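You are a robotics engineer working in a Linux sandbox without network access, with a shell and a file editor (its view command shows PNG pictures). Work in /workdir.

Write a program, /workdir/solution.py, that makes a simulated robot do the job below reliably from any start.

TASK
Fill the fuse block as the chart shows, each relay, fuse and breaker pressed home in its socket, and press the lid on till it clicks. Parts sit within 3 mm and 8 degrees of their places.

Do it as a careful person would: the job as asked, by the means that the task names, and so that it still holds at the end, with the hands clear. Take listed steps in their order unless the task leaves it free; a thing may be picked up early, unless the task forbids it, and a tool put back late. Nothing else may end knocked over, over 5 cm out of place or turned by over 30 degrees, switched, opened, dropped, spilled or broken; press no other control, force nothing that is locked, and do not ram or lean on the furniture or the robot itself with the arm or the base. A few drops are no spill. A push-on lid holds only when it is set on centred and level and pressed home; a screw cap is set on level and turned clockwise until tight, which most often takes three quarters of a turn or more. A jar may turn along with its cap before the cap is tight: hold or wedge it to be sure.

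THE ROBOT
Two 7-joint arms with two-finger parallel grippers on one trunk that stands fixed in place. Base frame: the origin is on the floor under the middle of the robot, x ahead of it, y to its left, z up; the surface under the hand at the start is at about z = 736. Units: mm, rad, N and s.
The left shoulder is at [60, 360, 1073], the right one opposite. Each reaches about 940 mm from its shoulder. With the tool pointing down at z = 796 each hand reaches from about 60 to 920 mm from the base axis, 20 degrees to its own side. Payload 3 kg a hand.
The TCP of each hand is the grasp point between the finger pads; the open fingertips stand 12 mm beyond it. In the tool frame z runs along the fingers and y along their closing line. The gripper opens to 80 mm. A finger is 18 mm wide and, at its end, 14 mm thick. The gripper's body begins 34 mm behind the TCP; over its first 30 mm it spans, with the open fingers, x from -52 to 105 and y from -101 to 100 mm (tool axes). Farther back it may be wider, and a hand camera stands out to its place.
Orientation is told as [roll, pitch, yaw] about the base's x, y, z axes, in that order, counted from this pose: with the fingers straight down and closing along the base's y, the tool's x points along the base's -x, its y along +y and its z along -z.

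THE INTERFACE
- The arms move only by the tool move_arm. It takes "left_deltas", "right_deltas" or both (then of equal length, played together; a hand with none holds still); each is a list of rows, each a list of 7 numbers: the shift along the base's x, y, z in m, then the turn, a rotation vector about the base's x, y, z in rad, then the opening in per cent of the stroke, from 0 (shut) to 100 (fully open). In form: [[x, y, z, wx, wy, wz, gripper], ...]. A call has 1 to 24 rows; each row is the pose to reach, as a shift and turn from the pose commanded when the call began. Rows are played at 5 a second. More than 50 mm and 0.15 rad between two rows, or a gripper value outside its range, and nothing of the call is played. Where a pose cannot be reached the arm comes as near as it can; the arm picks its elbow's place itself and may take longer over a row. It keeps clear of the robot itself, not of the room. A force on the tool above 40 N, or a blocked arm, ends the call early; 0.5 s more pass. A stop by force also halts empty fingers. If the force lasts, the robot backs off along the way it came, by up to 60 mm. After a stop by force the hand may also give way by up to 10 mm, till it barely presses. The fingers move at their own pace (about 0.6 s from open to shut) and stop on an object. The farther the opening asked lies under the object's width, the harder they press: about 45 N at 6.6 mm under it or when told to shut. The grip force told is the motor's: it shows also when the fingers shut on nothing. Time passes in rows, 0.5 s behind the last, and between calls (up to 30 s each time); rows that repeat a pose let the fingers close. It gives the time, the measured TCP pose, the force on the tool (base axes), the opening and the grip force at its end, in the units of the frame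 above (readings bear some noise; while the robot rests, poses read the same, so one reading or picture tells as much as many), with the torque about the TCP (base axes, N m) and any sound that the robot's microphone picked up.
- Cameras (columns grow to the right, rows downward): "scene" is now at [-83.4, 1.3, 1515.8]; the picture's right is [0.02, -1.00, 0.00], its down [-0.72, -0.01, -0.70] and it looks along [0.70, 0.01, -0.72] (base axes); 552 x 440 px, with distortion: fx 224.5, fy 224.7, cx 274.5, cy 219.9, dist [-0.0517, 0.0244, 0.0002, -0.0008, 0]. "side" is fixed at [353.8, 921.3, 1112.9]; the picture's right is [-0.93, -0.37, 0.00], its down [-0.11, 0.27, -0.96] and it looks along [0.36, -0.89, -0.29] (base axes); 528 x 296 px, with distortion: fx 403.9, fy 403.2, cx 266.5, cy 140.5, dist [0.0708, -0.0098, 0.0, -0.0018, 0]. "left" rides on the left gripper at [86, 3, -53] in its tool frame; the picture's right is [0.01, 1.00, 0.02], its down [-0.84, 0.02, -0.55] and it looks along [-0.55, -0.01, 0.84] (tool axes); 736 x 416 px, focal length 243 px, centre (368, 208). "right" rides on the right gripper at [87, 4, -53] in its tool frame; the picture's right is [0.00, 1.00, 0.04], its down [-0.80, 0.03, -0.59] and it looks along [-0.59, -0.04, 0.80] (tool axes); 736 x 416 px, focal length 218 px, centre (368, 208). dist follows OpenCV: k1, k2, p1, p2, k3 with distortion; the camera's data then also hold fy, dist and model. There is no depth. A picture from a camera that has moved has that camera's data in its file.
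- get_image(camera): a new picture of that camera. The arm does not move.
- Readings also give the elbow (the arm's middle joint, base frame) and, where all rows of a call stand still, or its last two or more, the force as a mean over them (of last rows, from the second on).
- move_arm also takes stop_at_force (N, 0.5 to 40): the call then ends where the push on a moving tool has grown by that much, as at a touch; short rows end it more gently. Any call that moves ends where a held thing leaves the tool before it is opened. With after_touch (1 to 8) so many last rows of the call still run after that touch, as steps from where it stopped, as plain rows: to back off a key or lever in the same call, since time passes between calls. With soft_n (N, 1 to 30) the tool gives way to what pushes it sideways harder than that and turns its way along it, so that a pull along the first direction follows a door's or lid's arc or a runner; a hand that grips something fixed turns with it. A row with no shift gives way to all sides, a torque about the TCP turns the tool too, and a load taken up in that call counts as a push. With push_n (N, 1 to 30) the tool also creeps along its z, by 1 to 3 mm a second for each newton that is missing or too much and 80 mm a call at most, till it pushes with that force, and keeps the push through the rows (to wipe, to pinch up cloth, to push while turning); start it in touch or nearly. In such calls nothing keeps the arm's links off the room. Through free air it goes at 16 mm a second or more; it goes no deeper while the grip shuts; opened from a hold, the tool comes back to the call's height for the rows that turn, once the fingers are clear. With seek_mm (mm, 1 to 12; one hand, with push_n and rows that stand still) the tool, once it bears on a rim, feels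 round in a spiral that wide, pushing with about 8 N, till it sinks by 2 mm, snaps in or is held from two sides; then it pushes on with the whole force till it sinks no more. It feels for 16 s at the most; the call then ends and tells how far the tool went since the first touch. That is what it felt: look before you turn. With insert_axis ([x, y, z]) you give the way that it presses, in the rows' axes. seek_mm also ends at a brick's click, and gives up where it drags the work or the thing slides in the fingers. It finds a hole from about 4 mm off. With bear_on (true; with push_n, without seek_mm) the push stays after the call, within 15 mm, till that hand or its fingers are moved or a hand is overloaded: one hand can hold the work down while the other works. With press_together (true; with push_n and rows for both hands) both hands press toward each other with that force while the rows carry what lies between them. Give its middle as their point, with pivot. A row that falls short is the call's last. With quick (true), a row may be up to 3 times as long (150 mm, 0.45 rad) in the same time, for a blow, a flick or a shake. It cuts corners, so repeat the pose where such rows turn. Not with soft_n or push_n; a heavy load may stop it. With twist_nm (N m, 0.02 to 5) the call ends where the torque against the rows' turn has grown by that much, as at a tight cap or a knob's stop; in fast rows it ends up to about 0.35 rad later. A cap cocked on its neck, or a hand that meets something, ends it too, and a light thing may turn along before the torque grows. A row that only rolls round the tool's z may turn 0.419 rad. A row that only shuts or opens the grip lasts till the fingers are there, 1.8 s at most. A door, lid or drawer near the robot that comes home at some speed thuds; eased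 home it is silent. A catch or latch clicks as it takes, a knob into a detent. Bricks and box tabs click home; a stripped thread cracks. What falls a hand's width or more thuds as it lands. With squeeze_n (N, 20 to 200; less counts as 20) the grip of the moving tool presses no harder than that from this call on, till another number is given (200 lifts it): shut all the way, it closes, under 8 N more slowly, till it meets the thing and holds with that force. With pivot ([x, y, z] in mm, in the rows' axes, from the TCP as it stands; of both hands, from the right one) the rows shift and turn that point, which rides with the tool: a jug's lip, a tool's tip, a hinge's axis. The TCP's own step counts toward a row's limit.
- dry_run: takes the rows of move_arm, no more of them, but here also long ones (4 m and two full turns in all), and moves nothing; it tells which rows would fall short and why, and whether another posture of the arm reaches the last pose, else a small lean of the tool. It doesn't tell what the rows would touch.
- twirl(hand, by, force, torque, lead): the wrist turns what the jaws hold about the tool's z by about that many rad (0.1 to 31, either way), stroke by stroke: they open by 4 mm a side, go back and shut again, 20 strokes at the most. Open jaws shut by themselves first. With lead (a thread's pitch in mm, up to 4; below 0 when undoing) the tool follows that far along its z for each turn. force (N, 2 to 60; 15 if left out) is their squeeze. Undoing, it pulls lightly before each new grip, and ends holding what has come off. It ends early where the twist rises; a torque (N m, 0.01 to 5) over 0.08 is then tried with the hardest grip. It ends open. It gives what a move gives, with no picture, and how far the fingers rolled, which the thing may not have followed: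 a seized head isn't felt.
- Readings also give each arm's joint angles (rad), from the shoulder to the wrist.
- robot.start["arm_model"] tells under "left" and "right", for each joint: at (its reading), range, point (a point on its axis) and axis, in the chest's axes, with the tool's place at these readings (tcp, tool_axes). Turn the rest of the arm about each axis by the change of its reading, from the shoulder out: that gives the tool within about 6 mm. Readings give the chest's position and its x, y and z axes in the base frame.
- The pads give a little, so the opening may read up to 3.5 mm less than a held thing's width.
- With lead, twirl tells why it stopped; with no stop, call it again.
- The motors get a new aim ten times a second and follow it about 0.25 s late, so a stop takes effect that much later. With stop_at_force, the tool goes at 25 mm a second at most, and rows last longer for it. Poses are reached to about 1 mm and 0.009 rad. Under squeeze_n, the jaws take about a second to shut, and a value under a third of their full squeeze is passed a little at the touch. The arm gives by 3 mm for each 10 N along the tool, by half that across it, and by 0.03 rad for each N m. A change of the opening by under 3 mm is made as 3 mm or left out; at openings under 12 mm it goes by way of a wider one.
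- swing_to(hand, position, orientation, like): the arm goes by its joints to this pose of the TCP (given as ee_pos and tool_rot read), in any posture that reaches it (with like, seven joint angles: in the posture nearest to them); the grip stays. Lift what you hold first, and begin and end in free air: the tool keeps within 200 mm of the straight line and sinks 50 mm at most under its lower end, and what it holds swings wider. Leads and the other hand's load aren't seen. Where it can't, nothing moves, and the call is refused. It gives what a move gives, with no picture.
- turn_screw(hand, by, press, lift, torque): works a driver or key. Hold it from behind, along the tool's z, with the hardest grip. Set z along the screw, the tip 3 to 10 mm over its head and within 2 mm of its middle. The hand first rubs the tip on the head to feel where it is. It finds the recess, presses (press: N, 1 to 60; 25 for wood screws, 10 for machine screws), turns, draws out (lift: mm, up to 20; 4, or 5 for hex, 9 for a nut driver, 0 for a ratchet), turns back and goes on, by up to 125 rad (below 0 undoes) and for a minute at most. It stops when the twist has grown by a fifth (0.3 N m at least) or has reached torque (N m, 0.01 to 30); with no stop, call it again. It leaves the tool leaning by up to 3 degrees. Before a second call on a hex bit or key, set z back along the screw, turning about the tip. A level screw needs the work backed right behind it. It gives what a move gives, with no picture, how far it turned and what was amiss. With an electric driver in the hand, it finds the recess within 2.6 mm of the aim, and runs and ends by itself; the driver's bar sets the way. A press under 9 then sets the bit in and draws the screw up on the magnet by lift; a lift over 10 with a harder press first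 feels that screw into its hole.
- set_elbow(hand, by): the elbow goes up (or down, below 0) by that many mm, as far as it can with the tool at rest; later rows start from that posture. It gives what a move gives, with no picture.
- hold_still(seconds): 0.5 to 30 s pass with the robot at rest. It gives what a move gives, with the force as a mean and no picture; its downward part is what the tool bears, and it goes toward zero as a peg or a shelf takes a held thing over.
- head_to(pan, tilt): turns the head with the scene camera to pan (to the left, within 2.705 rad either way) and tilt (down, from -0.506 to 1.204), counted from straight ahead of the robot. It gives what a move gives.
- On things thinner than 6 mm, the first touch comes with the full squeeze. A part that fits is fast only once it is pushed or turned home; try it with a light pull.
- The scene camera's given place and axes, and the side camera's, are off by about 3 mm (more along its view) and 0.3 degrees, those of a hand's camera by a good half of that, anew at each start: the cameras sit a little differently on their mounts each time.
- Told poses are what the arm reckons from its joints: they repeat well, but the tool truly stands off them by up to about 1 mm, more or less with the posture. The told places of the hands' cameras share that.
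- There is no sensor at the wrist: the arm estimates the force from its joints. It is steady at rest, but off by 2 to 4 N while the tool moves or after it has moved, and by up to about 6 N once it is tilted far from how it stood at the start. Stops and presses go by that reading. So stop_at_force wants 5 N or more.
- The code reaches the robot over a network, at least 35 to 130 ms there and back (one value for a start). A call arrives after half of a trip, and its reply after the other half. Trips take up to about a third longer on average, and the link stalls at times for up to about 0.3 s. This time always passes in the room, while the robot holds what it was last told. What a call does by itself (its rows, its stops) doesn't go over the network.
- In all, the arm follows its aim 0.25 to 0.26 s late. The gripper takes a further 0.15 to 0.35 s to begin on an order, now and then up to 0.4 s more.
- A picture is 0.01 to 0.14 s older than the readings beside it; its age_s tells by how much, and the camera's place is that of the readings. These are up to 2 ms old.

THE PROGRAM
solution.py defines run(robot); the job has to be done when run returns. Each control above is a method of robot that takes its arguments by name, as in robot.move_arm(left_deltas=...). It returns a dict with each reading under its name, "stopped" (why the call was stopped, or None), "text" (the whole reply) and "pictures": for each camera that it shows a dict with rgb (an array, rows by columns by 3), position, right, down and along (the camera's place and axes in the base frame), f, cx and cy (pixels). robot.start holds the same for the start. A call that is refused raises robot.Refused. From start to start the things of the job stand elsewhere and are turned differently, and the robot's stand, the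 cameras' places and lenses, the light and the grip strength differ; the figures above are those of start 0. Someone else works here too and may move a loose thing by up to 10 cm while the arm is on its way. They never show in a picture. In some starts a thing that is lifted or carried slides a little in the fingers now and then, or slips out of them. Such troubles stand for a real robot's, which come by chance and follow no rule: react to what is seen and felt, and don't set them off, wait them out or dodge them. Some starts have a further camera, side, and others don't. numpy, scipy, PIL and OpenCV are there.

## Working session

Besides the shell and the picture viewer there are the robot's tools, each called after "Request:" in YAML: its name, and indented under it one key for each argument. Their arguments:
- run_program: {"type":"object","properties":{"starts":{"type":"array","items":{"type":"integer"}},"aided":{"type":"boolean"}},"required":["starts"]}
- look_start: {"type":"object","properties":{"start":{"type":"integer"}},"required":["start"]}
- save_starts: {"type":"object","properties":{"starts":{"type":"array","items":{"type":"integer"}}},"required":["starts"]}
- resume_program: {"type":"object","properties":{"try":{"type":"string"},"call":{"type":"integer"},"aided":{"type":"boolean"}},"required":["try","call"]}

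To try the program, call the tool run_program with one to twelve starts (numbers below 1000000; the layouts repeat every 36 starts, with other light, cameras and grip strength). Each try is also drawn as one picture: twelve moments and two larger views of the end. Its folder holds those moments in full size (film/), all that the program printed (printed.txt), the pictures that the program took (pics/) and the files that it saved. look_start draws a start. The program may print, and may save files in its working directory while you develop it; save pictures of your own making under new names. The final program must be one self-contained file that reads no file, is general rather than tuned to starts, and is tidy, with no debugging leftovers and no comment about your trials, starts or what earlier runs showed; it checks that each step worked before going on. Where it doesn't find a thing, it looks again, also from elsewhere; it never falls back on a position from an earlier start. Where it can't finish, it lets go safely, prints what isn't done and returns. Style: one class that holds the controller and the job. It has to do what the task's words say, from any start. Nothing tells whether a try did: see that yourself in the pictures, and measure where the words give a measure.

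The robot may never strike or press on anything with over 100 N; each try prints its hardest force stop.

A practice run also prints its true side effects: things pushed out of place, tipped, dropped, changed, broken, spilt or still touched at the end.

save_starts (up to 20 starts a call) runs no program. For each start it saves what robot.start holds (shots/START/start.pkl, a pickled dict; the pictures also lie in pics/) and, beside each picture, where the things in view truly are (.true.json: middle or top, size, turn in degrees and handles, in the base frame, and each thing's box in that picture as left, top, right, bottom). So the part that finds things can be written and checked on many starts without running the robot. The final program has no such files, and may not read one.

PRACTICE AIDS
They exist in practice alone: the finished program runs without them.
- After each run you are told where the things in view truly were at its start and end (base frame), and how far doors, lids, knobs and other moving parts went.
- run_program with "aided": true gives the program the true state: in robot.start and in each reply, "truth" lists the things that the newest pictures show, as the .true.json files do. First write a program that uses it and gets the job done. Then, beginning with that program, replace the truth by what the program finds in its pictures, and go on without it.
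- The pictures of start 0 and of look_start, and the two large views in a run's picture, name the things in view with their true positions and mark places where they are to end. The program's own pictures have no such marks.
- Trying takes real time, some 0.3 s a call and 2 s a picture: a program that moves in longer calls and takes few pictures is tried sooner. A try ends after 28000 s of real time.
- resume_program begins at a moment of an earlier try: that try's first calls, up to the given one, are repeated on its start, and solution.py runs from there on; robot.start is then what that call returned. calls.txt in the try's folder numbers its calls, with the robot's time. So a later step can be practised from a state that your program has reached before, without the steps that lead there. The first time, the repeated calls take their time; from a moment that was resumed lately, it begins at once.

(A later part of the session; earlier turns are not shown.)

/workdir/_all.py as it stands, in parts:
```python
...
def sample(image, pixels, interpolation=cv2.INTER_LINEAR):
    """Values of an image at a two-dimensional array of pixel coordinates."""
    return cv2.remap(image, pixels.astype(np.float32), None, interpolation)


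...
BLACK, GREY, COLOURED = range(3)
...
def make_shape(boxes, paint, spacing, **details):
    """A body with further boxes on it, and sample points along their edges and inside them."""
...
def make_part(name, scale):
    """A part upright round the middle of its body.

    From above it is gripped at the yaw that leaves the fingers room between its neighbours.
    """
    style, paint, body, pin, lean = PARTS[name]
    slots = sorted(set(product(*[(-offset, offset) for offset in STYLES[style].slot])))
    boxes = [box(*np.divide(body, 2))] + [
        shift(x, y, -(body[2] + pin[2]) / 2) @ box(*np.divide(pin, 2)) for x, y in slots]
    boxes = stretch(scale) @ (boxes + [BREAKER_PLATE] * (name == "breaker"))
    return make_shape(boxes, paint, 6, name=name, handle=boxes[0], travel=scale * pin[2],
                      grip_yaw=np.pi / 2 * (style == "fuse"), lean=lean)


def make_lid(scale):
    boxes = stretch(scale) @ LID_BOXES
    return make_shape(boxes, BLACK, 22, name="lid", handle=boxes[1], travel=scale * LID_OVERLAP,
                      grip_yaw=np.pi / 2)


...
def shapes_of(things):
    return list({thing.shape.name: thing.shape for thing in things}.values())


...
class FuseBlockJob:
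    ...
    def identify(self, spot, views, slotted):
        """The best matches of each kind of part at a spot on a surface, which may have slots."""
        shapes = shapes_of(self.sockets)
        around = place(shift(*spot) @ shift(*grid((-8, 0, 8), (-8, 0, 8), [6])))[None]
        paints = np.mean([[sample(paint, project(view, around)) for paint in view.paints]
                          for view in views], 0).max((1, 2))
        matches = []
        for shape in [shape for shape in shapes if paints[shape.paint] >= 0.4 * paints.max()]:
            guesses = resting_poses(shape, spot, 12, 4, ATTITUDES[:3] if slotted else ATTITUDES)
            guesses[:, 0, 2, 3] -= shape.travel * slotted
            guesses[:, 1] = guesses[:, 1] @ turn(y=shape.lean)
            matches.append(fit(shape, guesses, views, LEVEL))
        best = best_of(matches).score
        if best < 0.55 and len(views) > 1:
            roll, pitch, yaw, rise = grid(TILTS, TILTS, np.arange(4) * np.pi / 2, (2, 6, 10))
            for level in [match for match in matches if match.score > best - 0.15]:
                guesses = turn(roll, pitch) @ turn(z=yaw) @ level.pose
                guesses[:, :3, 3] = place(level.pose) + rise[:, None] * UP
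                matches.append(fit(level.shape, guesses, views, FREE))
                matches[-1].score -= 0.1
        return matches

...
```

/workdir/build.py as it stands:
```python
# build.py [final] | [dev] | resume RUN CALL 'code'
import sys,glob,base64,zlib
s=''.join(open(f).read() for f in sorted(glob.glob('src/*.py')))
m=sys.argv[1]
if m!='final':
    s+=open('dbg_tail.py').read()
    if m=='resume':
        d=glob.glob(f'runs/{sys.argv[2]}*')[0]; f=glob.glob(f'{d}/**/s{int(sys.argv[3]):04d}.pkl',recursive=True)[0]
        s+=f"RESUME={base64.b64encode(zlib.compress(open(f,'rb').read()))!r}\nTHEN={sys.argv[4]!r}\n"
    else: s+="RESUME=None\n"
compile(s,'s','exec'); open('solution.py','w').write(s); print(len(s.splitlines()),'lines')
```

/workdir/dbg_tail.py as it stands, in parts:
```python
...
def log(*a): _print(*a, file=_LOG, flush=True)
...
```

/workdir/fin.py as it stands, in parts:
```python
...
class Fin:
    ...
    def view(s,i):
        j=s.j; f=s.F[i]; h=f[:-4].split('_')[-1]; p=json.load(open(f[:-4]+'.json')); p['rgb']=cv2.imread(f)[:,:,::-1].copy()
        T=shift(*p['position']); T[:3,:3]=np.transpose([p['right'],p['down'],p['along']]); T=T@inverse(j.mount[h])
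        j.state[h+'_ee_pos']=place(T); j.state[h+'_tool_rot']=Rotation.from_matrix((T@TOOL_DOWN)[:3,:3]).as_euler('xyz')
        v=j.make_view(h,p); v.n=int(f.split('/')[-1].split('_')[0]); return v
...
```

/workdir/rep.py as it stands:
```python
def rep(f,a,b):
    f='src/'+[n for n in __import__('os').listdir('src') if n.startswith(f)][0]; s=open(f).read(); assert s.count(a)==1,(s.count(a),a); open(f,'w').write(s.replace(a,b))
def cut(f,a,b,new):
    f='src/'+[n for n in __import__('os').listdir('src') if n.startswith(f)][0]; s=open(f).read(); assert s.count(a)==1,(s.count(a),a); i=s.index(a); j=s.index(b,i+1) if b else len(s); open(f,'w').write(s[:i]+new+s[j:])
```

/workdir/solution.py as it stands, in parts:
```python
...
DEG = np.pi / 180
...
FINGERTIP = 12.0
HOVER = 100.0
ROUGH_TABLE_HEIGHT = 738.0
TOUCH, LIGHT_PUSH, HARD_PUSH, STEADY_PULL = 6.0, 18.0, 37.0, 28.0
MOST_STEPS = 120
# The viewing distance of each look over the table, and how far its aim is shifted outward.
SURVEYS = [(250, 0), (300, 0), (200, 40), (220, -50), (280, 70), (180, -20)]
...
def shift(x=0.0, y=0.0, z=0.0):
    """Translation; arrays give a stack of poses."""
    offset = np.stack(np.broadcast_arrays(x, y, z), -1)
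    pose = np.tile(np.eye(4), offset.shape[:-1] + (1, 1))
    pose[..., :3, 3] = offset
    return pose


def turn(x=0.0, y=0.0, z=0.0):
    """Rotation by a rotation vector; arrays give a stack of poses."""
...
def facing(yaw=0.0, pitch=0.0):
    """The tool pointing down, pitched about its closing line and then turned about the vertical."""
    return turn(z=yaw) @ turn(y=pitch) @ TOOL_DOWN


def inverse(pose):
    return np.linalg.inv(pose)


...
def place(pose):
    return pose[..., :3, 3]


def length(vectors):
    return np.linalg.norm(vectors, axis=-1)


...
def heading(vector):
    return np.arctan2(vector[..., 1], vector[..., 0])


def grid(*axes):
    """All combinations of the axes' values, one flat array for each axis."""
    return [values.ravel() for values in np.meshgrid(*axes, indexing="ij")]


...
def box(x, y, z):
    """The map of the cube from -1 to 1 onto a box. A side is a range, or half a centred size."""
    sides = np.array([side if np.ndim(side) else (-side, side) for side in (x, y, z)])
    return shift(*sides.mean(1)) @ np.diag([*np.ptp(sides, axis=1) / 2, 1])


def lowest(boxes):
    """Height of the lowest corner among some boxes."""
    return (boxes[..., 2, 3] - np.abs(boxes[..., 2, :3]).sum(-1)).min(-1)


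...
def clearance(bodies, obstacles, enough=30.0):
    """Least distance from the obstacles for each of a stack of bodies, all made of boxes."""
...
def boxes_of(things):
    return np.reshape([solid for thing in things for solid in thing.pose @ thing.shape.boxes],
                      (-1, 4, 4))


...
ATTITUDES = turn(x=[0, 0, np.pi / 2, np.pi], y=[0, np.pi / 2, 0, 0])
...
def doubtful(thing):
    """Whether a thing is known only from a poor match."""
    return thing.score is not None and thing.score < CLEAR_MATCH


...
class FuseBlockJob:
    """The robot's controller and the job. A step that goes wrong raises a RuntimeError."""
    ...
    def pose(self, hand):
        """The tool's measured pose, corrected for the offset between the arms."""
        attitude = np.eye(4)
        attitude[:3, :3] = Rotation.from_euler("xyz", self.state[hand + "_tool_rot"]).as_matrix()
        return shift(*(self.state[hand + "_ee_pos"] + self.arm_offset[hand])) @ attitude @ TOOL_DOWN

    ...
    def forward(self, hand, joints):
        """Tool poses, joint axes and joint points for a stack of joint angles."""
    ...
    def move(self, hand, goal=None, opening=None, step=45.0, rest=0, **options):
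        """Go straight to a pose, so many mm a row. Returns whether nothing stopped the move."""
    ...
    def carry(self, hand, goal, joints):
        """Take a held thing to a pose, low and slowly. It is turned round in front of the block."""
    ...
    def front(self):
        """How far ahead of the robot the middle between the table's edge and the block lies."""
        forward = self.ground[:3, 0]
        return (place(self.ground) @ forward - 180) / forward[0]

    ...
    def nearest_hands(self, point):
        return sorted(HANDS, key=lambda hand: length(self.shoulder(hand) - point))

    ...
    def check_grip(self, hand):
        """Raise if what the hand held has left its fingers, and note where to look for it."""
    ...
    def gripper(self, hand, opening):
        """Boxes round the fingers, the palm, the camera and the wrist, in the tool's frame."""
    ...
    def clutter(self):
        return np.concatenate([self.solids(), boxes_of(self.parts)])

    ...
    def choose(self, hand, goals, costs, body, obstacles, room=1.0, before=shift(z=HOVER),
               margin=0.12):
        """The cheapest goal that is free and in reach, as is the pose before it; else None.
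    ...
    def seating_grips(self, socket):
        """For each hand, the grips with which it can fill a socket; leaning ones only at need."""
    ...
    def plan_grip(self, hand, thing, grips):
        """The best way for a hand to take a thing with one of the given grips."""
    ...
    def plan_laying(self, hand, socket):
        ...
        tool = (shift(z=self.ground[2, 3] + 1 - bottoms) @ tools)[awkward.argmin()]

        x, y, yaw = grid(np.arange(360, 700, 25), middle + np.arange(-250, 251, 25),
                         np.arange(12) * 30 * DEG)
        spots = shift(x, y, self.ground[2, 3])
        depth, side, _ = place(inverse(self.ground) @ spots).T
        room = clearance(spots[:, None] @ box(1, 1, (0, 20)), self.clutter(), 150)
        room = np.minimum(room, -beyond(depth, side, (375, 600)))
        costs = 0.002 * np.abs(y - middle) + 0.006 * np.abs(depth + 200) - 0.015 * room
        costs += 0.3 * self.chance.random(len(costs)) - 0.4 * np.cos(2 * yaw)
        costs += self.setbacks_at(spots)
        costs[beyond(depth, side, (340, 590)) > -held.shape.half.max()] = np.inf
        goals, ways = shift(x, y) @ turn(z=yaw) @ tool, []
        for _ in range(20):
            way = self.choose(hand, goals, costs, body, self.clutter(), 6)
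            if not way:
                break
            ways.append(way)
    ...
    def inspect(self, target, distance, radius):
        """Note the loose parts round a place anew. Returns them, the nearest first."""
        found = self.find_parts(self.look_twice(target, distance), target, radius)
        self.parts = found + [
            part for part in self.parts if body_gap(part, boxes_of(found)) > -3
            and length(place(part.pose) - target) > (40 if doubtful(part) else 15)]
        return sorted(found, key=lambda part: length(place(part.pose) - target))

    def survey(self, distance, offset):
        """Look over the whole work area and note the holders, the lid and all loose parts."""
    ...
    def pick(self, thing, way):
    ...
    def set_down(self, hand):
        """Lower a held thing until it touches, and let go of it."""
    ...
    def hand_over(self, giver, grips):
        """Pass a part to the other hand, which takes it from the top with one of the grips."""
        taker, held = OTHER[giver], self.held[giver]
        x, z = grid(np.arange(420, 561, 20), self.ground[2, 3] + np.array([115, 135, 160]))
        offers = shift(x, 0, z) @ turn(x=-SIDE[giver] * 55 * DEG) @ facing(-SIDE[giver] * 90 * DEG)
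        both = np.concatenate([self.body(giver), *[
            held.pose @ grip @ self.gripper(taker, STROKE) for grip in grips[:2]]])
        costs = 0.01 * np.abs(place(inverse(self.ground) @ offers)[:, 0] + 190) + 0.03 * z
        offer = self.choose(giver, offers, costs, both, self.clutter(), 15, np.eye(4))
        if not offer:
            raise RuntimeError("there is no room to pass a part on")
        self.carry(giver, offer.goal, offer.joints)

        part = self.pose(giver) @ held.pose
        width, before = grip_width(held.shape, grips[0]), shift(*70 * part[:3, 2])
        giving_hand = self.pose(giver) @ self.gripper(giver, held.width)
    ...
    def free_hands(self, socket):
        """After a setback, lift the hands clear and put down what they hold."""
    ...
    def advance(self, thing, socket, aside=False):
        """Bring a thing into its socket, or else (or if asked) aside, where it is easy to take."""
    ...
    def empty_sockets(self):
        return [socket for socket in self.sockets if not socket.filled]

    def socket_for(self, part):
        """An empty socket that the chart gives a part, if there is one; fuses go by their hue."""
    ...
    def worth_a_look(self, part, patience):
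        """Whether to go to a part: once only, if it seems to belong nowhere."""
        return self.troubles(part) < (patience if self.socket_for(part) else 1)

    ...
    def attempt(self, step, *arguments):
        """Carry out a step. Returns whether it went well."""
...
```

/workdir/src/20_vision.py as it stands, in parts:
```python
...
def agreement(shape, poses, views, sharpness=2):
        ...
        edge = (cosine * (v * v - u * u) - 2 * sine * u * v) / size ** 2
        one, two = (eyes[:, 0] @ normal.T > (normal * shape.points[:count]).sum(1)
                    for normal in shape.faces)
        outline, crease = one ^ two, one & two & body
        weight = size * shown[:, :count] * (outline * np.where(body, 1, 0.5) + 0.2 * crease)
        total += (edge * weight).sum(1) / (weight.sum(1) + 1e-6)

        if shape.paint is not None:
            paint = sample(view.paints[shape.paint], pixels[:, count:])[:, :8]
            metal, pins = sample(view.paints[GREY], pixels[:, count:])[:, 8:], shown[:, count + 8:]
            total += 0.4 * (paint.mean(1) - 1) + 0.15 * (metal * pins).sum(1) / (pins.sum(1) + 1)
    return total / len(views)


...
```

```bash
cd /workdir && cat dbg_tail.py | cut -c1-200 && python - <<'EOF'
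from rep import *
rep('20','''            paint = sample(view.paints[shape.paint], pixels[:, count:])[:, :8]
''','''            paint, below = (sample(view.paints[kind], pixels[:, count:count + 8])
                            for kind in (shape.paint, shape.underside))
            paint = np.maximum(paint, -poses[:, 2, 2:3] * below)
''')
rep('12','''    return make_shape(boxes, paint, 6, name=name, handle=boxes[0], travel=scale * pin[2],
                      grip_yaw=np.pi / 2 * (style == "fuse"), lean=lean)''','''    return make_shape(boxes, paint, 6, name=name, handle=boxes[0], travel=scale * pin[2],
                      grip_yaw=np.pi / 2 * (style == "fuse"), lean=lean,
                      underside=COLOURED if name == "breaker" else paint)''')
rep('12','''                      grip_yaw=np.pi / 2)''','''                      grip_yaw=np.pi / 2, underside=BLACK)''')
rep('50','''        for shape in [shape for shape in shapes if paints[shape.paint] >= 0.4 * paints.max()]:
''','''        for shape in shapes_of(self.sockets):
            if max(paints[shape.paint], paints[shape.underside]) < 0.4 * paints.max():
                continue
''')
rep('50','''        shapes = shapes_of(self.sockets)
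        around''','''        around''')
EOF
awk 'length>100' src/*.py
```

```text
# ---- DEV ONLY
import time, pickle, traceback, base64, zlib, copy
np.set_printoptions(precision=1, suppress=True, linewidth=200)
_LOG = open('log.txt', 'w')
def log(*a): _print(*a, file=_LOG, flush=True)
class _Rec:
    def __init__(s, r, n=0):
        s.r = r; s.n = n; s.start = r.start; s.Refused = r.Refused; s.truth = r.start.get('truth', []); s.f = open('calls.pkl', 'wb')
    def __getattr__(s, name):
        def call(**k):
            s.n += 1
            try: out = getattr(s.r, name)(**k)
            except s.r.Refused as e:
                log(f'      #{s.n} {name} REFUSED {str(e)[:300]}'); raise
            if name == 'get_image':
                s.truth = out.get('truth', [])
                for p in out['pictures'].values(): p['n'] = s.n
            slim = {a: b for a, b in out.items() if a != 'pictures'}
            slim['pictures'] = {c: {a: b for a, b in p.items() if a != 'rgb'} for c, p in (out.get('pictures') or {}).items()}
            pickle.dump((s.n, name, k, slim), s.f); s.f.flush()
            odd = {a: b for a, b in out.items() if b and not a.startswith(('left_', 'right_', 'chest', 'head')) and a not in ('t', 'text', 'pictures', 'truth') and 'joints allow' not in a and not a.st
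            h = 'left' if 'left_deltas' in k else 'right'
            if k.get('stop_at_force') in (TOUCH, LIGHT_PUSH): log(f'      #{s.n} push {h} {k["stop_at_force"]} -> {"snap" in str(out.get("heard"))}', np.array(out[h + '_ee_pos']))
            elif 'snap' in str(out.get('heard')): log(f'      #{s.n} snap at', s.force)
            elif odd: log(f'      #{s.n} {name}', str({a[-24:]: str(b).split(';')[0][-70:] for a, b in odd.items()})[:400])
            s.force = out.get(h + '_wrist_force')
            return out
        return call
def _brief(x):
    if isinstance(x, np.ndarray): return str(place(x)) if x.shape == (4, 4) else str(x) if x.size < 8 else f'[{len(x)}]'
    if isinstance(x, Record):
        d = vars(x); o = []
        if 'shape' in d: o.append(getattr(x.shape, 'name', 'shape'))
        if 'pose' in d: o += [str(place(x.pose)), 'ax' + str(np.round(x.pose[:3, 2], 2).tolist())]
        if 'goal' in d: o += [x.hand, str(place(x.goal)), 'z' + str(np.round(x.goal[:3, 2], 2).tolist())]
        if 'slide' in d: o.append('slide' + str(place(x.slide)))
        if 'tint' in d: o.append(f'hue {heading(x.tint) / DEG:.0f}/{length(x.tint):.2f}')
        o += [f'{k}={d[k]:.2f}' if isinstance(d[k], (float, np.floating)) else f'{k}={d[k]}' for k in ('score', 'purpose', 'width', 'play', 'n') if k in d]
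        return '<' + ' '.join(o) + '>'
    if isinstance(x, list): return '[' + ', '.join(map(_brief, x[:3])) + (f' +{len(x) - 3}' if len(x) > 3 else '') + ']'
    if isinstance(x, (float, np.floating)): return f'{x:.2f}'
    return str(x)[:60] if not isinstance(x, dict) else '{}'
def _true(j, shape, pose):
    c = place(pose @ shift(z=0 if shape.name == 'lid' else -shape.travel / 2))
    T = [t for t in j.robot.truth if 'centre' in t]
    if not T: return ''
    t = min(T, key=lambda t: length(c - t['centre'])); return f"~{t['name']} d={c - t['centre']} tilt {t.get('tilt')}"
def _crop(v, shape, T):
    n = int(min(400, 3.4 * v.focal * length(shape.half) / length(place(T) - place(v.camera)) + 30)); z = 240 / n
    u = np.clip(project(v, place(T)), 0, (735, 415)); im = cv2.resize(cv2.getRectSubPix(v.rgb[:, :, ::-1].copy(), (n, n), tuple(u)), (240, 240), interpolation=cv2.INTER_CUBIC)
    m = len(shape.steps); eye = place(inverse(T) @ v.camera); P = shape.points[:m]
    vis = (((eye - P) * shape.faces[0]).sum(1) > 0) | (((eye - P) * shape.faces[1]).sum(1) > 0); vis &= shape.on_body[:m] | ~hidden(eye[None], P, shape.boxes[:1])
    for a, b in zip(*[np.clip(((project(v, apply(T, (P + s * shape.steps)[vis])) - u) * z + 119.5) * 16, -1e6, 1e6) for s in (-.25, .25)]):
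        cv2.line(im, tuple(a.astype(int).tolist()), tuple(b.astype(int).tolist()), (255, 0, 255), 1, cv2.LINE_AA, 4)
    cv2.putText(im, str(getattr(v, 'n', 0)), (3, 14), 0, .5, (0, 255, 255)); return im
def _save(j, tag, views, shape, T):
    cv2.imwrite(f'o{j.robot.n:04d}_{tag}.jpg', np.hstack([_crop(v, shape, T) for v in views]))
_depth = [0]
def _wrap(name):
    f = getattr(FuseBlockJob, name)
    def g(j, *a, **k):
        if name in ('attempt',) or name in SNAP:
            pickle.dump((j.robot.n, name, [x for x in a if not callable(x)], {x: y for x, y in vars(j).items() if x not in ('robot', 'first_views', 'state', '_views')}), open(f's{j.robot.n:04d}.pkl', 
        pre = f"{j.state['t']:6.0f} #{j.robot.n} " + ' ' * _depth[0]
        if name in OPEN: log(pre + name, *map(_brief, [x for x in a if not callable(x)]))
        if name == 'enter':
            v = j.picture(a[0]); h = j.held[a[0]]; log('         in hand', _brief(h), _true(j, h.shape, j.pose(a[0]) @ h.pose))
        _depth[0] += 1; t = time.process_time()
        try: r = f(j, *a, **k)
        except RuntimeError as e:
            log(pre + name, 'RAISED', e); raise
        finally: _depth[0] -= 1
        if name not in OPEN or r is not None: log(pre + name, *([] if name in OPEN else map(_brief, a)), '->', _brief(r), place(j.pose(a[0])) if name == 'bear_down' else j.opening(a[0]) if name == 'ta
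        if name == 'inspect' and r: log('        ', _true(j, r[0].shape, r[0].pose)); _save(j, 'i', j._views[-2:], r[0].shape, r[0].pose)
        if name == 'inspect_lid': q = j.lids[0]; log('        ', _brief(q), _true(j, q.shape, q.pose)); _save(j, 'l', j._views[-2:], q.shape, q.pose)
        
        if name == 'measure_grip' and j.held[a[0]]:
            h = j.held[a[0]]; log('         in hand', _brief(h), _true(j, h.shape, j.pose(a[0]) @ h.pose)); _save(j, 'g', a[1], h.shape, j.pose(a[0]) @ h.pose)
        if name == 'survey':
            for p in j.lids + j.parts: log('         ', _brief(p))
        if name == 'calibrate': log('         ground', place(j.ground), heading(j.ground[:, 0]) / DEG, j.scale, j.arm_offset, j.neutral)
        if name == 'read_chart': log('         ', [(s.shape.name[0], round(heading(s.tint) / DEG), round(float(length(s.tint)), 2)) for s in j.sockets[7:]])
        return r
    setattr(FuseBlockJob, name, g)
OPEN = ('pick', 'hand_over', 'press_home', 'lay_down', 'slide', 'survey', 'attempt', 'find_block', 'advance', 'enter')
SNAP = ('survey',)
for _n in OPEN + ('calibrate', 'read_chart', 'find_holder', 'find_lid', 'inspect', 'inspect_lid', 'take', 'bear_down', 'tamp'):
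    if hasattr(FuseBlockJob, _n): _wrap(_n)
_mv = FuseBlockJob.make_view
def _make_view(j, hand, picture):
    v = _mv(j, hand, picture); v.n = picture.get('n', 0); j._views = getattr(j, '_views', [])[-1:] + [v]; return v
FuseBlockJob.make_view = _make_view
_print = print
_said = []
def print(*a): log('PRINT', *a); _said.append(a[0])
def run(robot):
    try:
        if RESUME:
            n, name, args, d = pickle.loads(zlib.decompress(base64.b64decode(RESUME)))
            j = FuseBlockJob.__new__(FuseBlockJob); vars(j).update(d); j.robot = _Rec(robot, n); j.state = robot.start
            if 'left_ee_pos' not in j.state: j.state = j.robot.hold_still(seconds=0.5)
            exec(THEN, globals(), dict(j=j, args=args))
        else:
            j = FuseBlockJob(_Rec(robot)); j.run()
        log('END', j.state['t']); _print(len(_said) - 1, 'setbacks;', *_said[-1:])
    except Exception:
        log(traceback.format_exc()); _print(len(_said), traceback.format_exc()[-100:])
```

```bash
cd /workdir && python - <<'EOF'
from rep import *
rep('00','HOVER = 100.0\n','''HOVER = 100.0
# Things are handled this far before the block: a dropped one tumbles, and must stay on the table.
FORECOURT = 160.0
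''')
rep('30','''        """How far ahead of the robot the middle between the table's edge and the block lies."""''','''        """How far ahead of the robot things are best handled."""''')
rep('30','forward - 180) / forward[0]','forward - FORECOURT) / forward[0]')
rep('60','costs = 0.01 * np.abs(place(inverse(self.ground) @ offers)[:, 0] + 190) + 0.03 * z','costs = 0.01 * np.abs(x - self.front()) + 0.03 * z')
rep('40','''        costs = 0.002 * np.abs(y - middle) + 0.006 * np.abs(depth + 200) - 0.015 * room
''','''        costs = 0.002 * np.abs(y - middle) + ((depth + FORECOURT) / 65) ** 2 - 0.015 * room
''')
EOF
awk 'length>100' src/*.py
cat > up_tail.py <<'EOF'

def _upend(j, thing, k):
    x, z, pitch, yaw = grid((0, 6, -6), (-5, 0), np.arange(-180, 180, 5) * DEG, np.arange(4) * np.pi / 2)
    G = shift(0, x, z) @ facing(yaw, pitch)
    j.parts = [p for p in j.parts if length(place(p.pose) - place(thing.pose)) > 25]
    for A in ([ATTITUDES[3]] if k == 3 else [ATTITUDES[2], turn(x=-np.pi / 2)]):
        T = A @ G; ok = (-T[:, 2, 2] > np.cos(48 * DEG)) & (np.abs(T[:, 2, 1]) < .1) & (T[:, 2, 3] > -1) & (np.abs((place(G) * G[:, :3, 1]).sum(1)) < 1)
        for hand in j.nearest_hands(place(thing.pose)):
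            way = j.plan_grip(hand, thing, G[ok])
            if way: break
        if way: break
    if not way: j.parts.append(thing); return None
    j.pick(thing, way); held = j.held[hand]
    tool = A @ inverse(held.pose); body = np.concatenate([j.gripper(hand, held.width + 16), boxes_of([held])])
    tool = shift(z=j.ground[2, 3] + 1 - lowest(tool @ body)) @ tool
    x, y, yaw = grid(np.arange(400, 600, 25), np.arange(-250, 251, 25), np.arange(12) * 30 * DEG)
    room = clearance(shift(x, y, j.ground[2, 3])[:, None] @ box(1, 1, (0, 20)), j.clutter(), 110)
    w = j.choose(hand, shift(x, y) @ turn(z=yaw) @ tool, -0.02 * room + 0.004 * np.abs(x - j.front() + 40) + 0.5 * np.random.random(len(x)), body, j.clutter(), 6)
    j.carry(hand, shift(z=HOVER) @ w.goal, w.joints); j.move(hand, shift(z=30) @ w.goal, step=25); j.check_grip(hand); j.set_down(hand)
    p = j.parts[-1]; log('TRUE', j.robot.n, k, p.shape.name, p.pose.round(3).tolist())
    j.inspect(place(p.pose) + (20, 15, 0), 260, 170); j.inspect(place(p.pose), 155, 50)
    j.parts = [q for q in j.parts if length(place(q.pose) - place(p.pose)) > 25] + [p]
    return p
def _one(j, p, ks):
    j.aim = s = j.socket_for(p); shape = p.shape
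    try:
        for _ in range(3):
            p = [q for q in j.inspect(place(p.pose), 155, 50) if q.shape is shape][0]
            q = _upend(j, p, 3)
            if q: break
            j.advance(p, s, aside=True); p = j.parts[-1]
        if q and ks: _upend(j, q, 2)
    except (RuntimeError, IndexError, AttributeError) as e:
        log('SAB', repr(e)); s.grips = j.seating_grips(s); j.free_hands(s)
def _fill(j):
    j.survey(*SURVEYS[0])
    B = [p for p in j.parts if p.shape.name == 'breaker'][:2]
    F = sorted([p for p in j.parts if p.shape.name == 'fuse' and not doubtful(p) and abs(heading(p.tint)) < 1.2], key=lambda p: p.pose[0, 3])[:1]
    for p, ks in zip(B + F, (0, 1, 1)): j.attempt(lambda: _one(j, p, ks))
    j.setbacks = []; log('RECOVER')
    for _ in range(14):
        P = [p for p in j.parts if p.shape.name == 'breaker' and j.worth_a_look(p, 5)]
        if not P or not j.socket_for(P[0]): break
        j.attempt(j.fit_part, min(P, key=j.urgency))
    raise RuntimeError('breakers left: %d' % sum(s.shape.name == 'breaker' for s in j.empty_sockets()))
FuseBlockJob.fill_sockets = _fill
EOF
python build.py dev && timeout 500 python smoke.py 020_start6 120 | tail -1; grep "Traceback\|Error" /tmp/smoke/log.txt | head -3; cat up_tail.py >> solution.py
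```

```text
1800 lines

Traceback (most recent call last):
AttributeError: 'types.SimpleNamespace' object has no attribute 'underside'
```

Request:
run_program:
  starts: [2933,2673]
  aided: true

```text
start 2933: the program ran to its end; ended at 112 s after 69 calls; force stops 0; side effects: none; picture: runs/055_start2933/film.png
truly, at the start (base frame, mm): large relay middle [755.0, 211.0, 761.0], turned 76.0 degrees; large relay middle [530.0, 74.0, 761.0], turned -57.0 degrees; large relay middle [791.0, 54.0, 761.0], turned 177.0 degrees; small relay middle [504.0, 316.0, 755.0], turned -104.0 degrees; small relay middle [822.0, 114.0, 755.0], turned 22.0 degrees; small relay middle [535.0, 182.0, 755.0], turned 48.0 degrees; small relay middle [837.0, -25.0, 755.0], turned -165.0 degrees; red fuse middle [545.0, 9.0, 751.0], turned 1.0 degrees; green fuse middle [785.0, -23.0, 751.0], turned 73.0 degrees; blue fuse middle [591.0, -146.0, 751.0], turned -47.0 degrees; circuit breaker middle [614.0, -191.0, 753.0], turned 98.0 degrees; yellow fuse middle [818.0, -93.0, 751.0], turned 21.0 degrees; orange fuse middle [587.0, -59.0, 751.0], turned 171.0 degrees; green fuse middle [540.0, -288.0, 751.0], turned 163.0 degrees; circuit breaker middle [745.0, -145.0, 753.0], turned 58.0 degrees; fuse block lid middle [847.0, -337.0, 774.0], turned -159.0 degrees
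truly, at the end (base frame, mm): large relay middle [755.0, 211.0, 761.0], turned 76.0 degrees; large relay middle [530.0, 74.0, 761.0], turned -57.0 degrees; large relay middle [791.0, 54.0, 761.0], turned 177.0 degrees; small relay middle [504.0, 316.0, 755.0], turned -104.0 degrees; small relay middle [822.0, 114.0, 755.0], turned 22.0 degrees; small relay middle [535.0, 182.0, 755.0], turned 48.0 degrees; small relay middle [837.0, -25.0, 755.0], turned -165.0 degrees; red fuse middle [545.0, 9.0, 751.0], turned 1.0 degrees; green fuse middle [785.0, -23.0, 751.0], turned 73.0 degrees; blue fuse middle [591.0, -146.0, 751.0], turned -47.0 degrees; circuit breaker middle [614.0, -191.0, 753.0], turned 98.0 degrees; yellow fuse middle [818.0, -93.0, 751.0], turned 21.0 degrees; orange fuse middle [587.0, -59.0, 751.0], turned 171.0 degrees; green fuse middle [540.0, -288.0, 751.0], turned 163.0 degrees; circuit breaker middle [745.0, -145.0, 753.0], turned 58.0 degrees; fuse block lid middle [847.0, -337.0, 774.0], turned -159.0 degrees
0         ^^^^^^^^^^^^^^^
AttributeError: 'types.SimpleNamespace' object has no attribute 'underside'

start 2673: the program ran to its end; ended at 117 s after 69 calls; force stops 0; side effects: none; picture: runs/055_start2673/film.png
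truly, at the start (base frame, mm): large relay middle [471.0, 304.0, 755.0], turned -117.0 degrees; large relay middle [753.0, 244.0, 755.0], turned 141.0 degrees; large relay middle [613.0, 240.0, 755.0], turned -87.0 degrees; small relay middle [556.0, 405.0, 749.0], turned -88.0 degrees; small relay middle [516.0, 162.0, 749.0], turned -44.0 degrees; small relay middle [817.0, 170.0, 749.0], turned -45.0 degrees; small relay middle [659.0, 269.0, 749.0], turned -92.0 degrees; red fuse middle [579.0, 179.0, 745.0], turned -29.0 degrees; green fuse middle [805.0, 38.0, 745.0], turned 90.0 degrees; blue fuse middle [594.0, -269.0, 745.0], turned -42.0 degrees; circuit breaker middle [592.0, 3.0, 747.0], turned -29.0 degrees; yellow fuse middle [430.0, 93.0, 745.0], turned 76.0 degrees; orange fuse middle [494.0, -39.0, 745.0], turned -35.0 degrees; green fuse middle [471.0, 27.0, 745.0], turned 47.0 degrees; circuit breaker middle [499.0, 88.0, 747.0], turned 69.0 degrees; fuse block lid middle [854.0, -169.0, 768.0], turned -172.0 degrees
truly, at the end (base frame, mm): large relay middle [471.0, 304.0, 755.0], turned -117.0 degrees; large relay middle [753.0, 244.0, 755.0], turned 141.0 degrees; large relay middle [613.0, 240.0, 755.0], turned -87.0 degrees; small relay middle [556.0, 405.0, 749.0], turned -88.0 degrees; small relay middle [516.0, 162.0, 749.0], turned -44.0 degrees; small relay middle [817.0, 170.0, 749.0], turned -45.0 degrees; small relay middle [659.0, 269.0, 749.0], turned -92.0 degrees; red fuse middle [579.0, 179.0, 745.0], turned -29.0 degrees; green fuse middle [805.0, 38.0, 745.0], turned 90.0 degrees; blue fuse middle [594.0, -269.0, 745.0], turned -42.0 degrees; circuit breaker middle [592.0, 3.0, 747.0], turned -29.0 degrees; yellow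 fuse middle [430.0, 93.0, 745.0], turned 76.0 degrees; orange fuse middle [494.0, -39.0, 745.0], turned -35.0 degrees; green fuse middle [471.0, 27.0, 745.0], turned 47.0 degrees; circuit breaker middle [499.0, 88.0, 747.0], turned 69.0 degrees; fuse block lid middle [854.0, -169.0, 768.0], turned -172.0 degrees
0         ^^^^^^^^^^^^^^^
AttributeError: 'types.SimpleNamespace' object has no attribute 'underside'
```

```bash
cd /workdir && grep -n "underside\|make_shape\|FORECOURT" src/*.py && wc -l src/*.py && cat t61.py && cat up_tail.py
```

```text
src/00_head.py:26:FORECOURT = 160.0
src/12_things.py:39:def make_shape(boxes, paint, spacing, **details):
src/12_things.py:67:    return make_shape(boxes, paint, 6, name=name, handle=boxes[0], travel=scale * pin[2],
src/12_things.py:69:                      underside=COLOURED if name == "breaker" else paint)
src/12_things.py:74:    return make_shape(boxes, BLACK, 22, name="lid", handle=boxes[1], travel=scale * LID_OVERLAP,
src/12_things.py:75:                      grip_yaw=np.pi / 2, underside=BLACK)
src/12_things.py:81:    return make_shape(stretch(scale) @ [box(141, 196, (-2, 0)), *cells], None, 40, scale=scale)
src/20_vision.py:165:                            for kind in (shape.paint, shape.underside))
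src/30_motion.py:149:        return (place(self.ground) @ forward - FORECOURT) / forward[0]
src/40_plan.py:81:        """Height of a thing's underside, or of the surface below it if that seems higher."""
src/40_plan.py:143:        costs = 0.002 * np.abs(y - middle) + ((depth + FORECOURT) / 65) ** 2 - 0.015 * room
src/50_look.py:92:        shape = make_shape([stretch(self.scale) @ HOLDER_BOXES[side]], GREY, 22)
src/50_look.py:195:            if max(paints[shape.paint], paints[shape.underside]) < 0.4 * paints.max():
   35 src/00_head.py
  122 src/10_geom.py
  128 src/12_things.py
  294 src/20_vision.py
   26 src/25_class.py
  182 src/30_motion.py
  228 src/40_plan.py
  269 src/50_look.py
  220 src/60_act.py
  186 src/70_job.py
 1690 total
from fin import *
j,V=pickle.load(open('/tmp/j2933.pkl','rb')); N={v.n:v for v in V}
def views(a,b):
    W=[v for v in V if a<=v.n<=b]
    for v in W:
        if not hasattr(v,'edges'): develop(v,j.neutral[v.hand])
    return W
P=np.array([609,-157,766.])
for s in j.sockets: s.filled=True
j.sockets[-1].filled=False; B=j.sockets[-1].shape
if __name__=='__main__':
  print([(v.n,v.hand[0],place(v.camera).round().astype(int).tolist()) for v in V if v.n<832])
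  pts=top_points(j.surfaces[0],3)+3*UP; solids=j.solids()
  for a,b in((791,810),(829,851),(861,883),(933,952),(986,1005)):
    W=views(a,b); odd=oddness(W,pts,solids); un=ndimage.gaussian_filter(odd,1.3)*(length((pts-P)[...,:2])<30)
    spot=pts.reshape(-1,3)[(un+0.01*ndimage.uniform_filter(odd,9)).argmax()]; C=j.clearest(W,spot,3)
    print(a,b,'odd',un.max().round(2),spot,[v.n for v in C])
    print('   ',[br(p) for p in j.identify(spot-3*UP,C,False)])
    bare=Record(**{**vars(B),'paint':None})
    m=fit(bare,resting_poses(bare,spot-3*UP,12,4,ATTITUDES),C,LEVEL); print('   edges only',br(m),'with paint',agreement(B,m.pose[None],C),stands_out(m,pts,odd))

def _upend(j, thing, k):
    x, z, pitch, yaw = grid((0, 6, -6), (-5, 0), np.arange(-180, 180, 5) * DEG, np.arange(4) * np.pi / 2)
    G = shift(0, x, z) @ facing(yaw, pitch)
    j.parts = [p for p in j.parts if length(place(p.pose) - place(thing.pose)) > 25]
    for A in ([ATTITUDES[3]] if k == 3 else [ATTITUDES[2], turn(x=-np.pi / 2)]):
        T = A @ G; ok = (-T[:, 2, 2] > np.cos(48 * DEG)) & (np.abs(T[:, 2, 1]) < .1) & (T[:, 2, 3] > -1) & (np.abs((place(G) * G[:, :3, 1]).sum(1)) < 1)
        for hand in j.nearest_hands(place(thing.pose)):
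            way = j.plan_grip(hand, thing, G[ok])
            if way: break
        if way: break
    if not way: j.parts.append(thing); return None
    j.pick(thing, way); held = j.held[hand]
    tool = A @ inverse(held.pose); body = np.concatenate([j.gripper(hand, held.width + 16), boxes_of([held])])
    tool = shift(z=j.ground[2, 3] + 1 - lowest(tool @ body)) @ tool
    x, y, yaw = grid(np.arange(400, 600, 25), np.arange(-250, 251, 25), np.arange(12) * 30 * DEG)
    room = clearance(shift(x, y, j.ground[2, 3])[:, None] @ box(1, 1, (0, 20)), j.clutter(), 110)
    w = j.choose(hand, shift(x, y) @ turn(z=yaw) @ tool, -0.02 * room + 0.004 * np.abs(x - j.front() + 40) + 0.5 * np.random.random(len(x)), body, j.clutter(), 6)
    j.carry(hand, shift(z=HOVER) @ w.goal, w.joints); j.move(hand, shift(z=30) @ w.goal, step=25); j.check_grip(hand); j.set_down(hand)
    p = j.parts[-1]; log('TRUE', j.robot.n, k, p.shape.name, p.pose.round(3).tolist())
    j.inspect(place(p.pose) + (20, 15, 0), 260, 170); j.inspect(place(p.pose), 155, 50)
    j.parts = [q for q in j.parts if length(place(q.pose) - place(p.pose)) > 25] + [p]
    return p
def _one(j, p, ks):
    j.aim = s = j.socket_for(p); shape = p.shape
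    try:
        for _ in range(3):
            p = [q for q in j.inspect(place(p.pose), 155, 50) if q.shape is shape][0]
            q = _upend(j, p, 3)
            if q: break
            j.advance(p, s, aside=True); p = j.parts[-1]
        if q and ks: _upend(j, q, 2)
    except (RuntimeError, IndexError, AttributeError) as e:
        log('SAB', repr(e)); s.grips = j.seating_grips(s); j.free_hands(s)
def _fill(j):
    j.survey(*SURVEYS[0])
    B = [p for p in j.parts if p.shape.name == 'breaker'][:2]
    F = sorted([p for p in j.parts if p.shape.name == 'fuse' and not doubtful(p) and abs(heading(p.tint)) < 1.2], key=lambda p: p.pose[0, 3])[:1]
    for p, ks in zip(B + F, (0, 1, 1)): j.attempt(lambda: _one(j, p, ks))
    j.setbacks = []; log('RECOVER')
    for _ in range(14):
        P = [p for p in j.parts if p.shape.name == 'breaker' and j.worth_a_look(p, 5)]
        if not P or not j.socket_for(P[0]): break
        j.attempt(j.fit_part, min(P, key=j.urgency))
    raise RuntimeError('breakers left: %d' % sum(s.shape.name == 'breaker' for s in j.empty_sockets()))
FuseBlockJob.fill_sockets = _fill
```

```bash
cd /workdir && cat src/12_things.py && diff -r old/src9 src
```

```text
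# ---------------------------------------------------------------------- the things of the job

# Sizes are nominal; their common scale is measured from the block.
BLACK, GREY, COLOURED = range(3)
WORK_AREA = box(375, 600, (-1, 0))
BLOCK_HEIGHT = 42.0
BLOCK_BOXES = np.array([  # housing, ears, bolt heads and the two cable glands
    box(73, 103, (0, BLOCK_HEIGHT)), box(14, 126, (0, 5)), box(7, 122, (0, 10)),
    box((0, 92), (60, 80), (0, 26)), box((0, 100), (-64, -38), (0, 29))])
HOLDER_BOXES = {"left": box(43, 94, (0, 18)), "right": box(39, 94, (0, 18))}
LID_BOXES = np.array([box(72.5, 102.5, 21.2), box(6.6, 34, (21.2, 34.5))])
LID_OVERLAP = 8.6
BREAKER_PLATE = box(5.25, 14.8, (-13.15, -9))
UNEXPLORED = np.array([  # the room that things may take up, until they have been seen
    box(450, 650, (0, 70)), box((200, 600), 450, (0, 140)), box((260, 600), 450, (140, 340))])
CHART_BOX = box(144, 199, (-120, 2))
CHART_HEIGHT = 252.0
CHART_ZOOM = 1.555
SOCKETS = [("large relay", x, 74.0) for x in (44.0, 0.0, -44.0)] + [
    (style, x, y) for style, y in (("small relay", 26.0), ("fuse", -28.0), ("fuse", -76.0))
    for x in (46.5, 15.5, -15.5, -46.5)]
# Half sizes of a socket's printed outline, of its cell on the chart and of the frame round a slot.
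STYLES = {
    "large relay": Record(outline=(16, 16), cell=(25, 25), frame=(1.6, 3.5), slot=(8.0, 7.75)),
    "small relay": Record(outline=(10, 13), cell=(17.5, 22), frame=(1.6, 2.35), slot=(4.05, 4.45)),
    "fuse": Record(outline=(13, 17.9), cell=(13.5, 30), frame=(1.45, 4.9), slot=(0.0, 8.35)),
}
# Socket style, paint, size of the body, size of a pin and the lean when lying on the broad side.
PARTS = {
    "large relay": ("large relay", BLACK, (27.6, 27.6, 24.8), (1.0, 5.8, 10.3), 0.0),
    "small relay": ("small relay", GREY, (14.6, 22.5, 24.8), (1.0, 3.3, 9.8), 0.0),
    "breaker": ("fuse", GREY, (9.6, 28.2, 26.3), (1.0, 8.5, 12.7), 1 * DEG),
    "fuse": ("fuse", COLOURED, (7.5, 29.0, 21.5), (1.0, 8.4, 12.7), -3 * DEG),
}


def make_shape(boxes, paint, spacing, **details):
    """A body with further boxes on it, and sample points along their edges and inside them."""
    edges, inner = [], []
    for index, solid in enumerate(boxes):
        half = np.diag(solid)[:3]
        for axis, first, second in product(range(3), (-1, 1), (-1, 1)):
            along, one, two = np.roll(np.eye(3), -axis, 0) * [[1], [first], [second]]
            count = round(2 * half[axis] / spacing + 0.2)
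            edges += [(place(solid) + half * (one + two + along * ((2 * step + 1) / count - 1)),
                       along * 2 * half[axis] / count, one, two, index) for step in range(count)]
        spread = [(0, 0, -0.5), (0, 0, 0.2)] if index else list(product((-0.6, 0.6), repeat=3))
        inner += list(apply(solid, np.array(spread)))
    points, steps, one, two, index = map(np.array, zip(*edges))
    return Record(boxes=np.array(boxes), half=np.diag(boxes[0])[:3], paint=paint, steps=steps,
                  points=np.vstack([points, inner]), faces=(one, two),
                  on_body=np.r_[index == 0, np.arange(len(inner)) < 8], **details)


def make_part(name, scale):
    """A part upright round the middle of its body.

    From above it is gripped at the yaw that leaves the fingers room between its neighbours.
    """
    style, paint, body, pin, lean = PARTS[name]
    slots = sorted(set(product(*[(-offset, offset) for offset in STYLES[style].slot])))
    boxes = [box(*np.divide(body, 2))] + [
        shift(x, y, -(body[2] + pin[2]) / 2) @ box(*np.divide(pin, 2)) for x, y in slots]
    boxes = stretch(scale) @ (boxes + [BREAKER_PLATE] * (name == "breaker"))
    return make_shape(boxes, paint, 6, name=name, handle=boxes[0], travel=scale * pin[2],
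                      grip_yaw=np.pi / 2 * (style == "fuse"), lean=lean,
                      underside=COLOURED if name == "breaker" else paint)


def make_lid(scale):
    boxes = stretch(scale) @ LID_BOXES
    return make_shape(boxes, BLACK, 22, name="lid", handle=boxes[1], travel=scale * LID_OVERLAP,
                      grip_yaw=np.pi / 2, underside=BLACK)


def make_chart(scale):
    cells = [shift(CHART_ZOOM * x, CHART_ZOOM * y) @ box(*STYLES[style].cell, (0.1, 0.3))
             for style, x, y in SOCKETS]
    return make_shape(stretch(scale) @ [box(141, 196, (-2, 0)), *cells], None, 40, scale=scale)


def top_grips(shape, pitches):
    """Tool poses in a thing's frame from which it can be pressed home, the best first."""
    top, height = shape.handle[2, 3] + shape.handle[2, 2], 2 * shape.handle[2, 2]
    pitch, depth, flip = grid(pitches, (min(14, height - 1.5), 9), (0, np.pi))
    tips = FINGERTIP * np.cos(pitch) + 9 * np.abs(np.sin(pitch))
    return shift(z=top - depth + tips) @ facing(shape.grip_yaw + flip, pitch)


def side_grips(shape):
    """Tool poses in a part's frame that leave its top free for the other hand."""
    pitch, yaw = grid(np.array([-100, -110, -120]) * DEG, np.arange(4) * np.pi / 2)
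    under_fingers = np.minimum(0.5, 2 * shape.half[2] - 18.5 + 8.5 * np.cos(pitch))
    height = np.where(np.abs(np.sin(yaw)) > 0.5, 4.5, under_fingers)
    return shift(z=height - shape.half[2]) @ facing(shape.grip_yaw + yaw, pitch)


def carrying_grips(shape):
    """Sets of tool poses in a thing's frame from which it can be moved.

    A part is best gripped across its axis, so that it can be laid on its side.
    """
    if shape.name == "lid":
        return [top_grips(shape, np.arange(-30, 41, 10) * DEG)]
    x, z, pitch, yaw = grid((0, 7, -7), (0, 7, -7, 16, -16), np.arange(-180, 180, 10) * DEG,
                            np.arange(4) * np.pi / 2)
    grips, across = shift(z=z) @ facing(yaw, pitch) @ shift(x), np.abs(np.sin(pitch)) > 0.6
    return [grips[across & (x == 0) & (np.abs(z) < 10)], grips[~across & (z * np.cos(pitch) > -8)]]


def grip_width(shape, grips):
    return 2 * np.abs(grips[..., :3, 1]) @ np.diag(shape.handle)[:3]


def boxes_of(things):
    return np.reshape([solid for thing in things for solid in thing.pose @ thing.shape.boxes],
                      (-1, 4, 4))


def shapes_of(things):
    return list({thing.shape.name: thing.shape for thing in things}.values())


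def body_gap(thing, boxes):
    """Distance of a thing's body from some boxes; below zero in overlap."""
    return clearance(boxes_of([thing])[None, :1], boxes, 500)[0]
diff -r old/src9/00_head.py src/00_head.py
24a25,26
> # Things are handled this far before the block: a dropped one tumbles, and must stay on the table.
> FORECOURT = 160.0
diff -r old/src9/12_things.py src/12_things.py
68c68,69
<                       grip_yaw=np.pi / 2 * (style == "fuse"), lean=lean)
---
>                       grip_yaw=np.pi / 2 * (style == "fuse"), lean=lean,
>                       underside=COLOURED if name == "breaker" else paint)
74c75
<                       grip_yaw=np.pi / 2)
---
>                       grip_yaw=np.pi / 2, underside=BLACK)
diff -r old/src9/20_vision.py src/20_vision.py
164c164,166
<             paint = sample(view.paints[shape.paint], pixels[:, count:])[:, :8]
---
>             paint, below = (sample(view.paints[kind], pixels[:, count:count + 8])
>                             for kind in (shape.paint, shape.underside))
>             paint = np.maximum(paint, -poses[:, 2, 2:3] * below)
diff -r old/src9/30_motion.py src/30_motion.py
147c147
<         """How far ahead of the robot the middle between the table's edge and the block lies."""
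---
>         """How far ahead of the robot things are best handled."""
149c149
<         return (place(self.ground) @ forward - 180) / forward[0]
---
>         return (place(self.ground) @ forward - FORECOURT) / forward[0]
diff -r old/src9/40_plan.py src/40_plan.py
143c143
<         costs = 0.002 * np.abs(y - middle) + 0.006 * np.abs(depth + 200) - 0.015 * room
---
>         costs = 0.002 * np.abs(y - middle) + ((depth + FORECOURT) / 65) ** 2 - 0.015 * room
diff -r old/src9/50_look.py src/50_look.py
190d189
<         shapes = shapes_of(self.sockets)
195c194,196
<         for shape in [shape for shape in shapes if paints[shape.paint] >= 0.4 * paints.max()]:
---
>         for shape in shapes_of(self.sockets):
>             if max(paints[shape.paint], paints[shape.underside]) < 0.4 * paints.max():
>                 continue
diff -r old/src9/60_act.py src/60_act.py
84c84
<         costs = 0.01 * np.abs(place(inverse(self.ground) @ offers)[:, 0] + 190) + 0.03 * z
---
>         costs = 0.01 * np.abs(x - self.front()) + 0.03 * z
```

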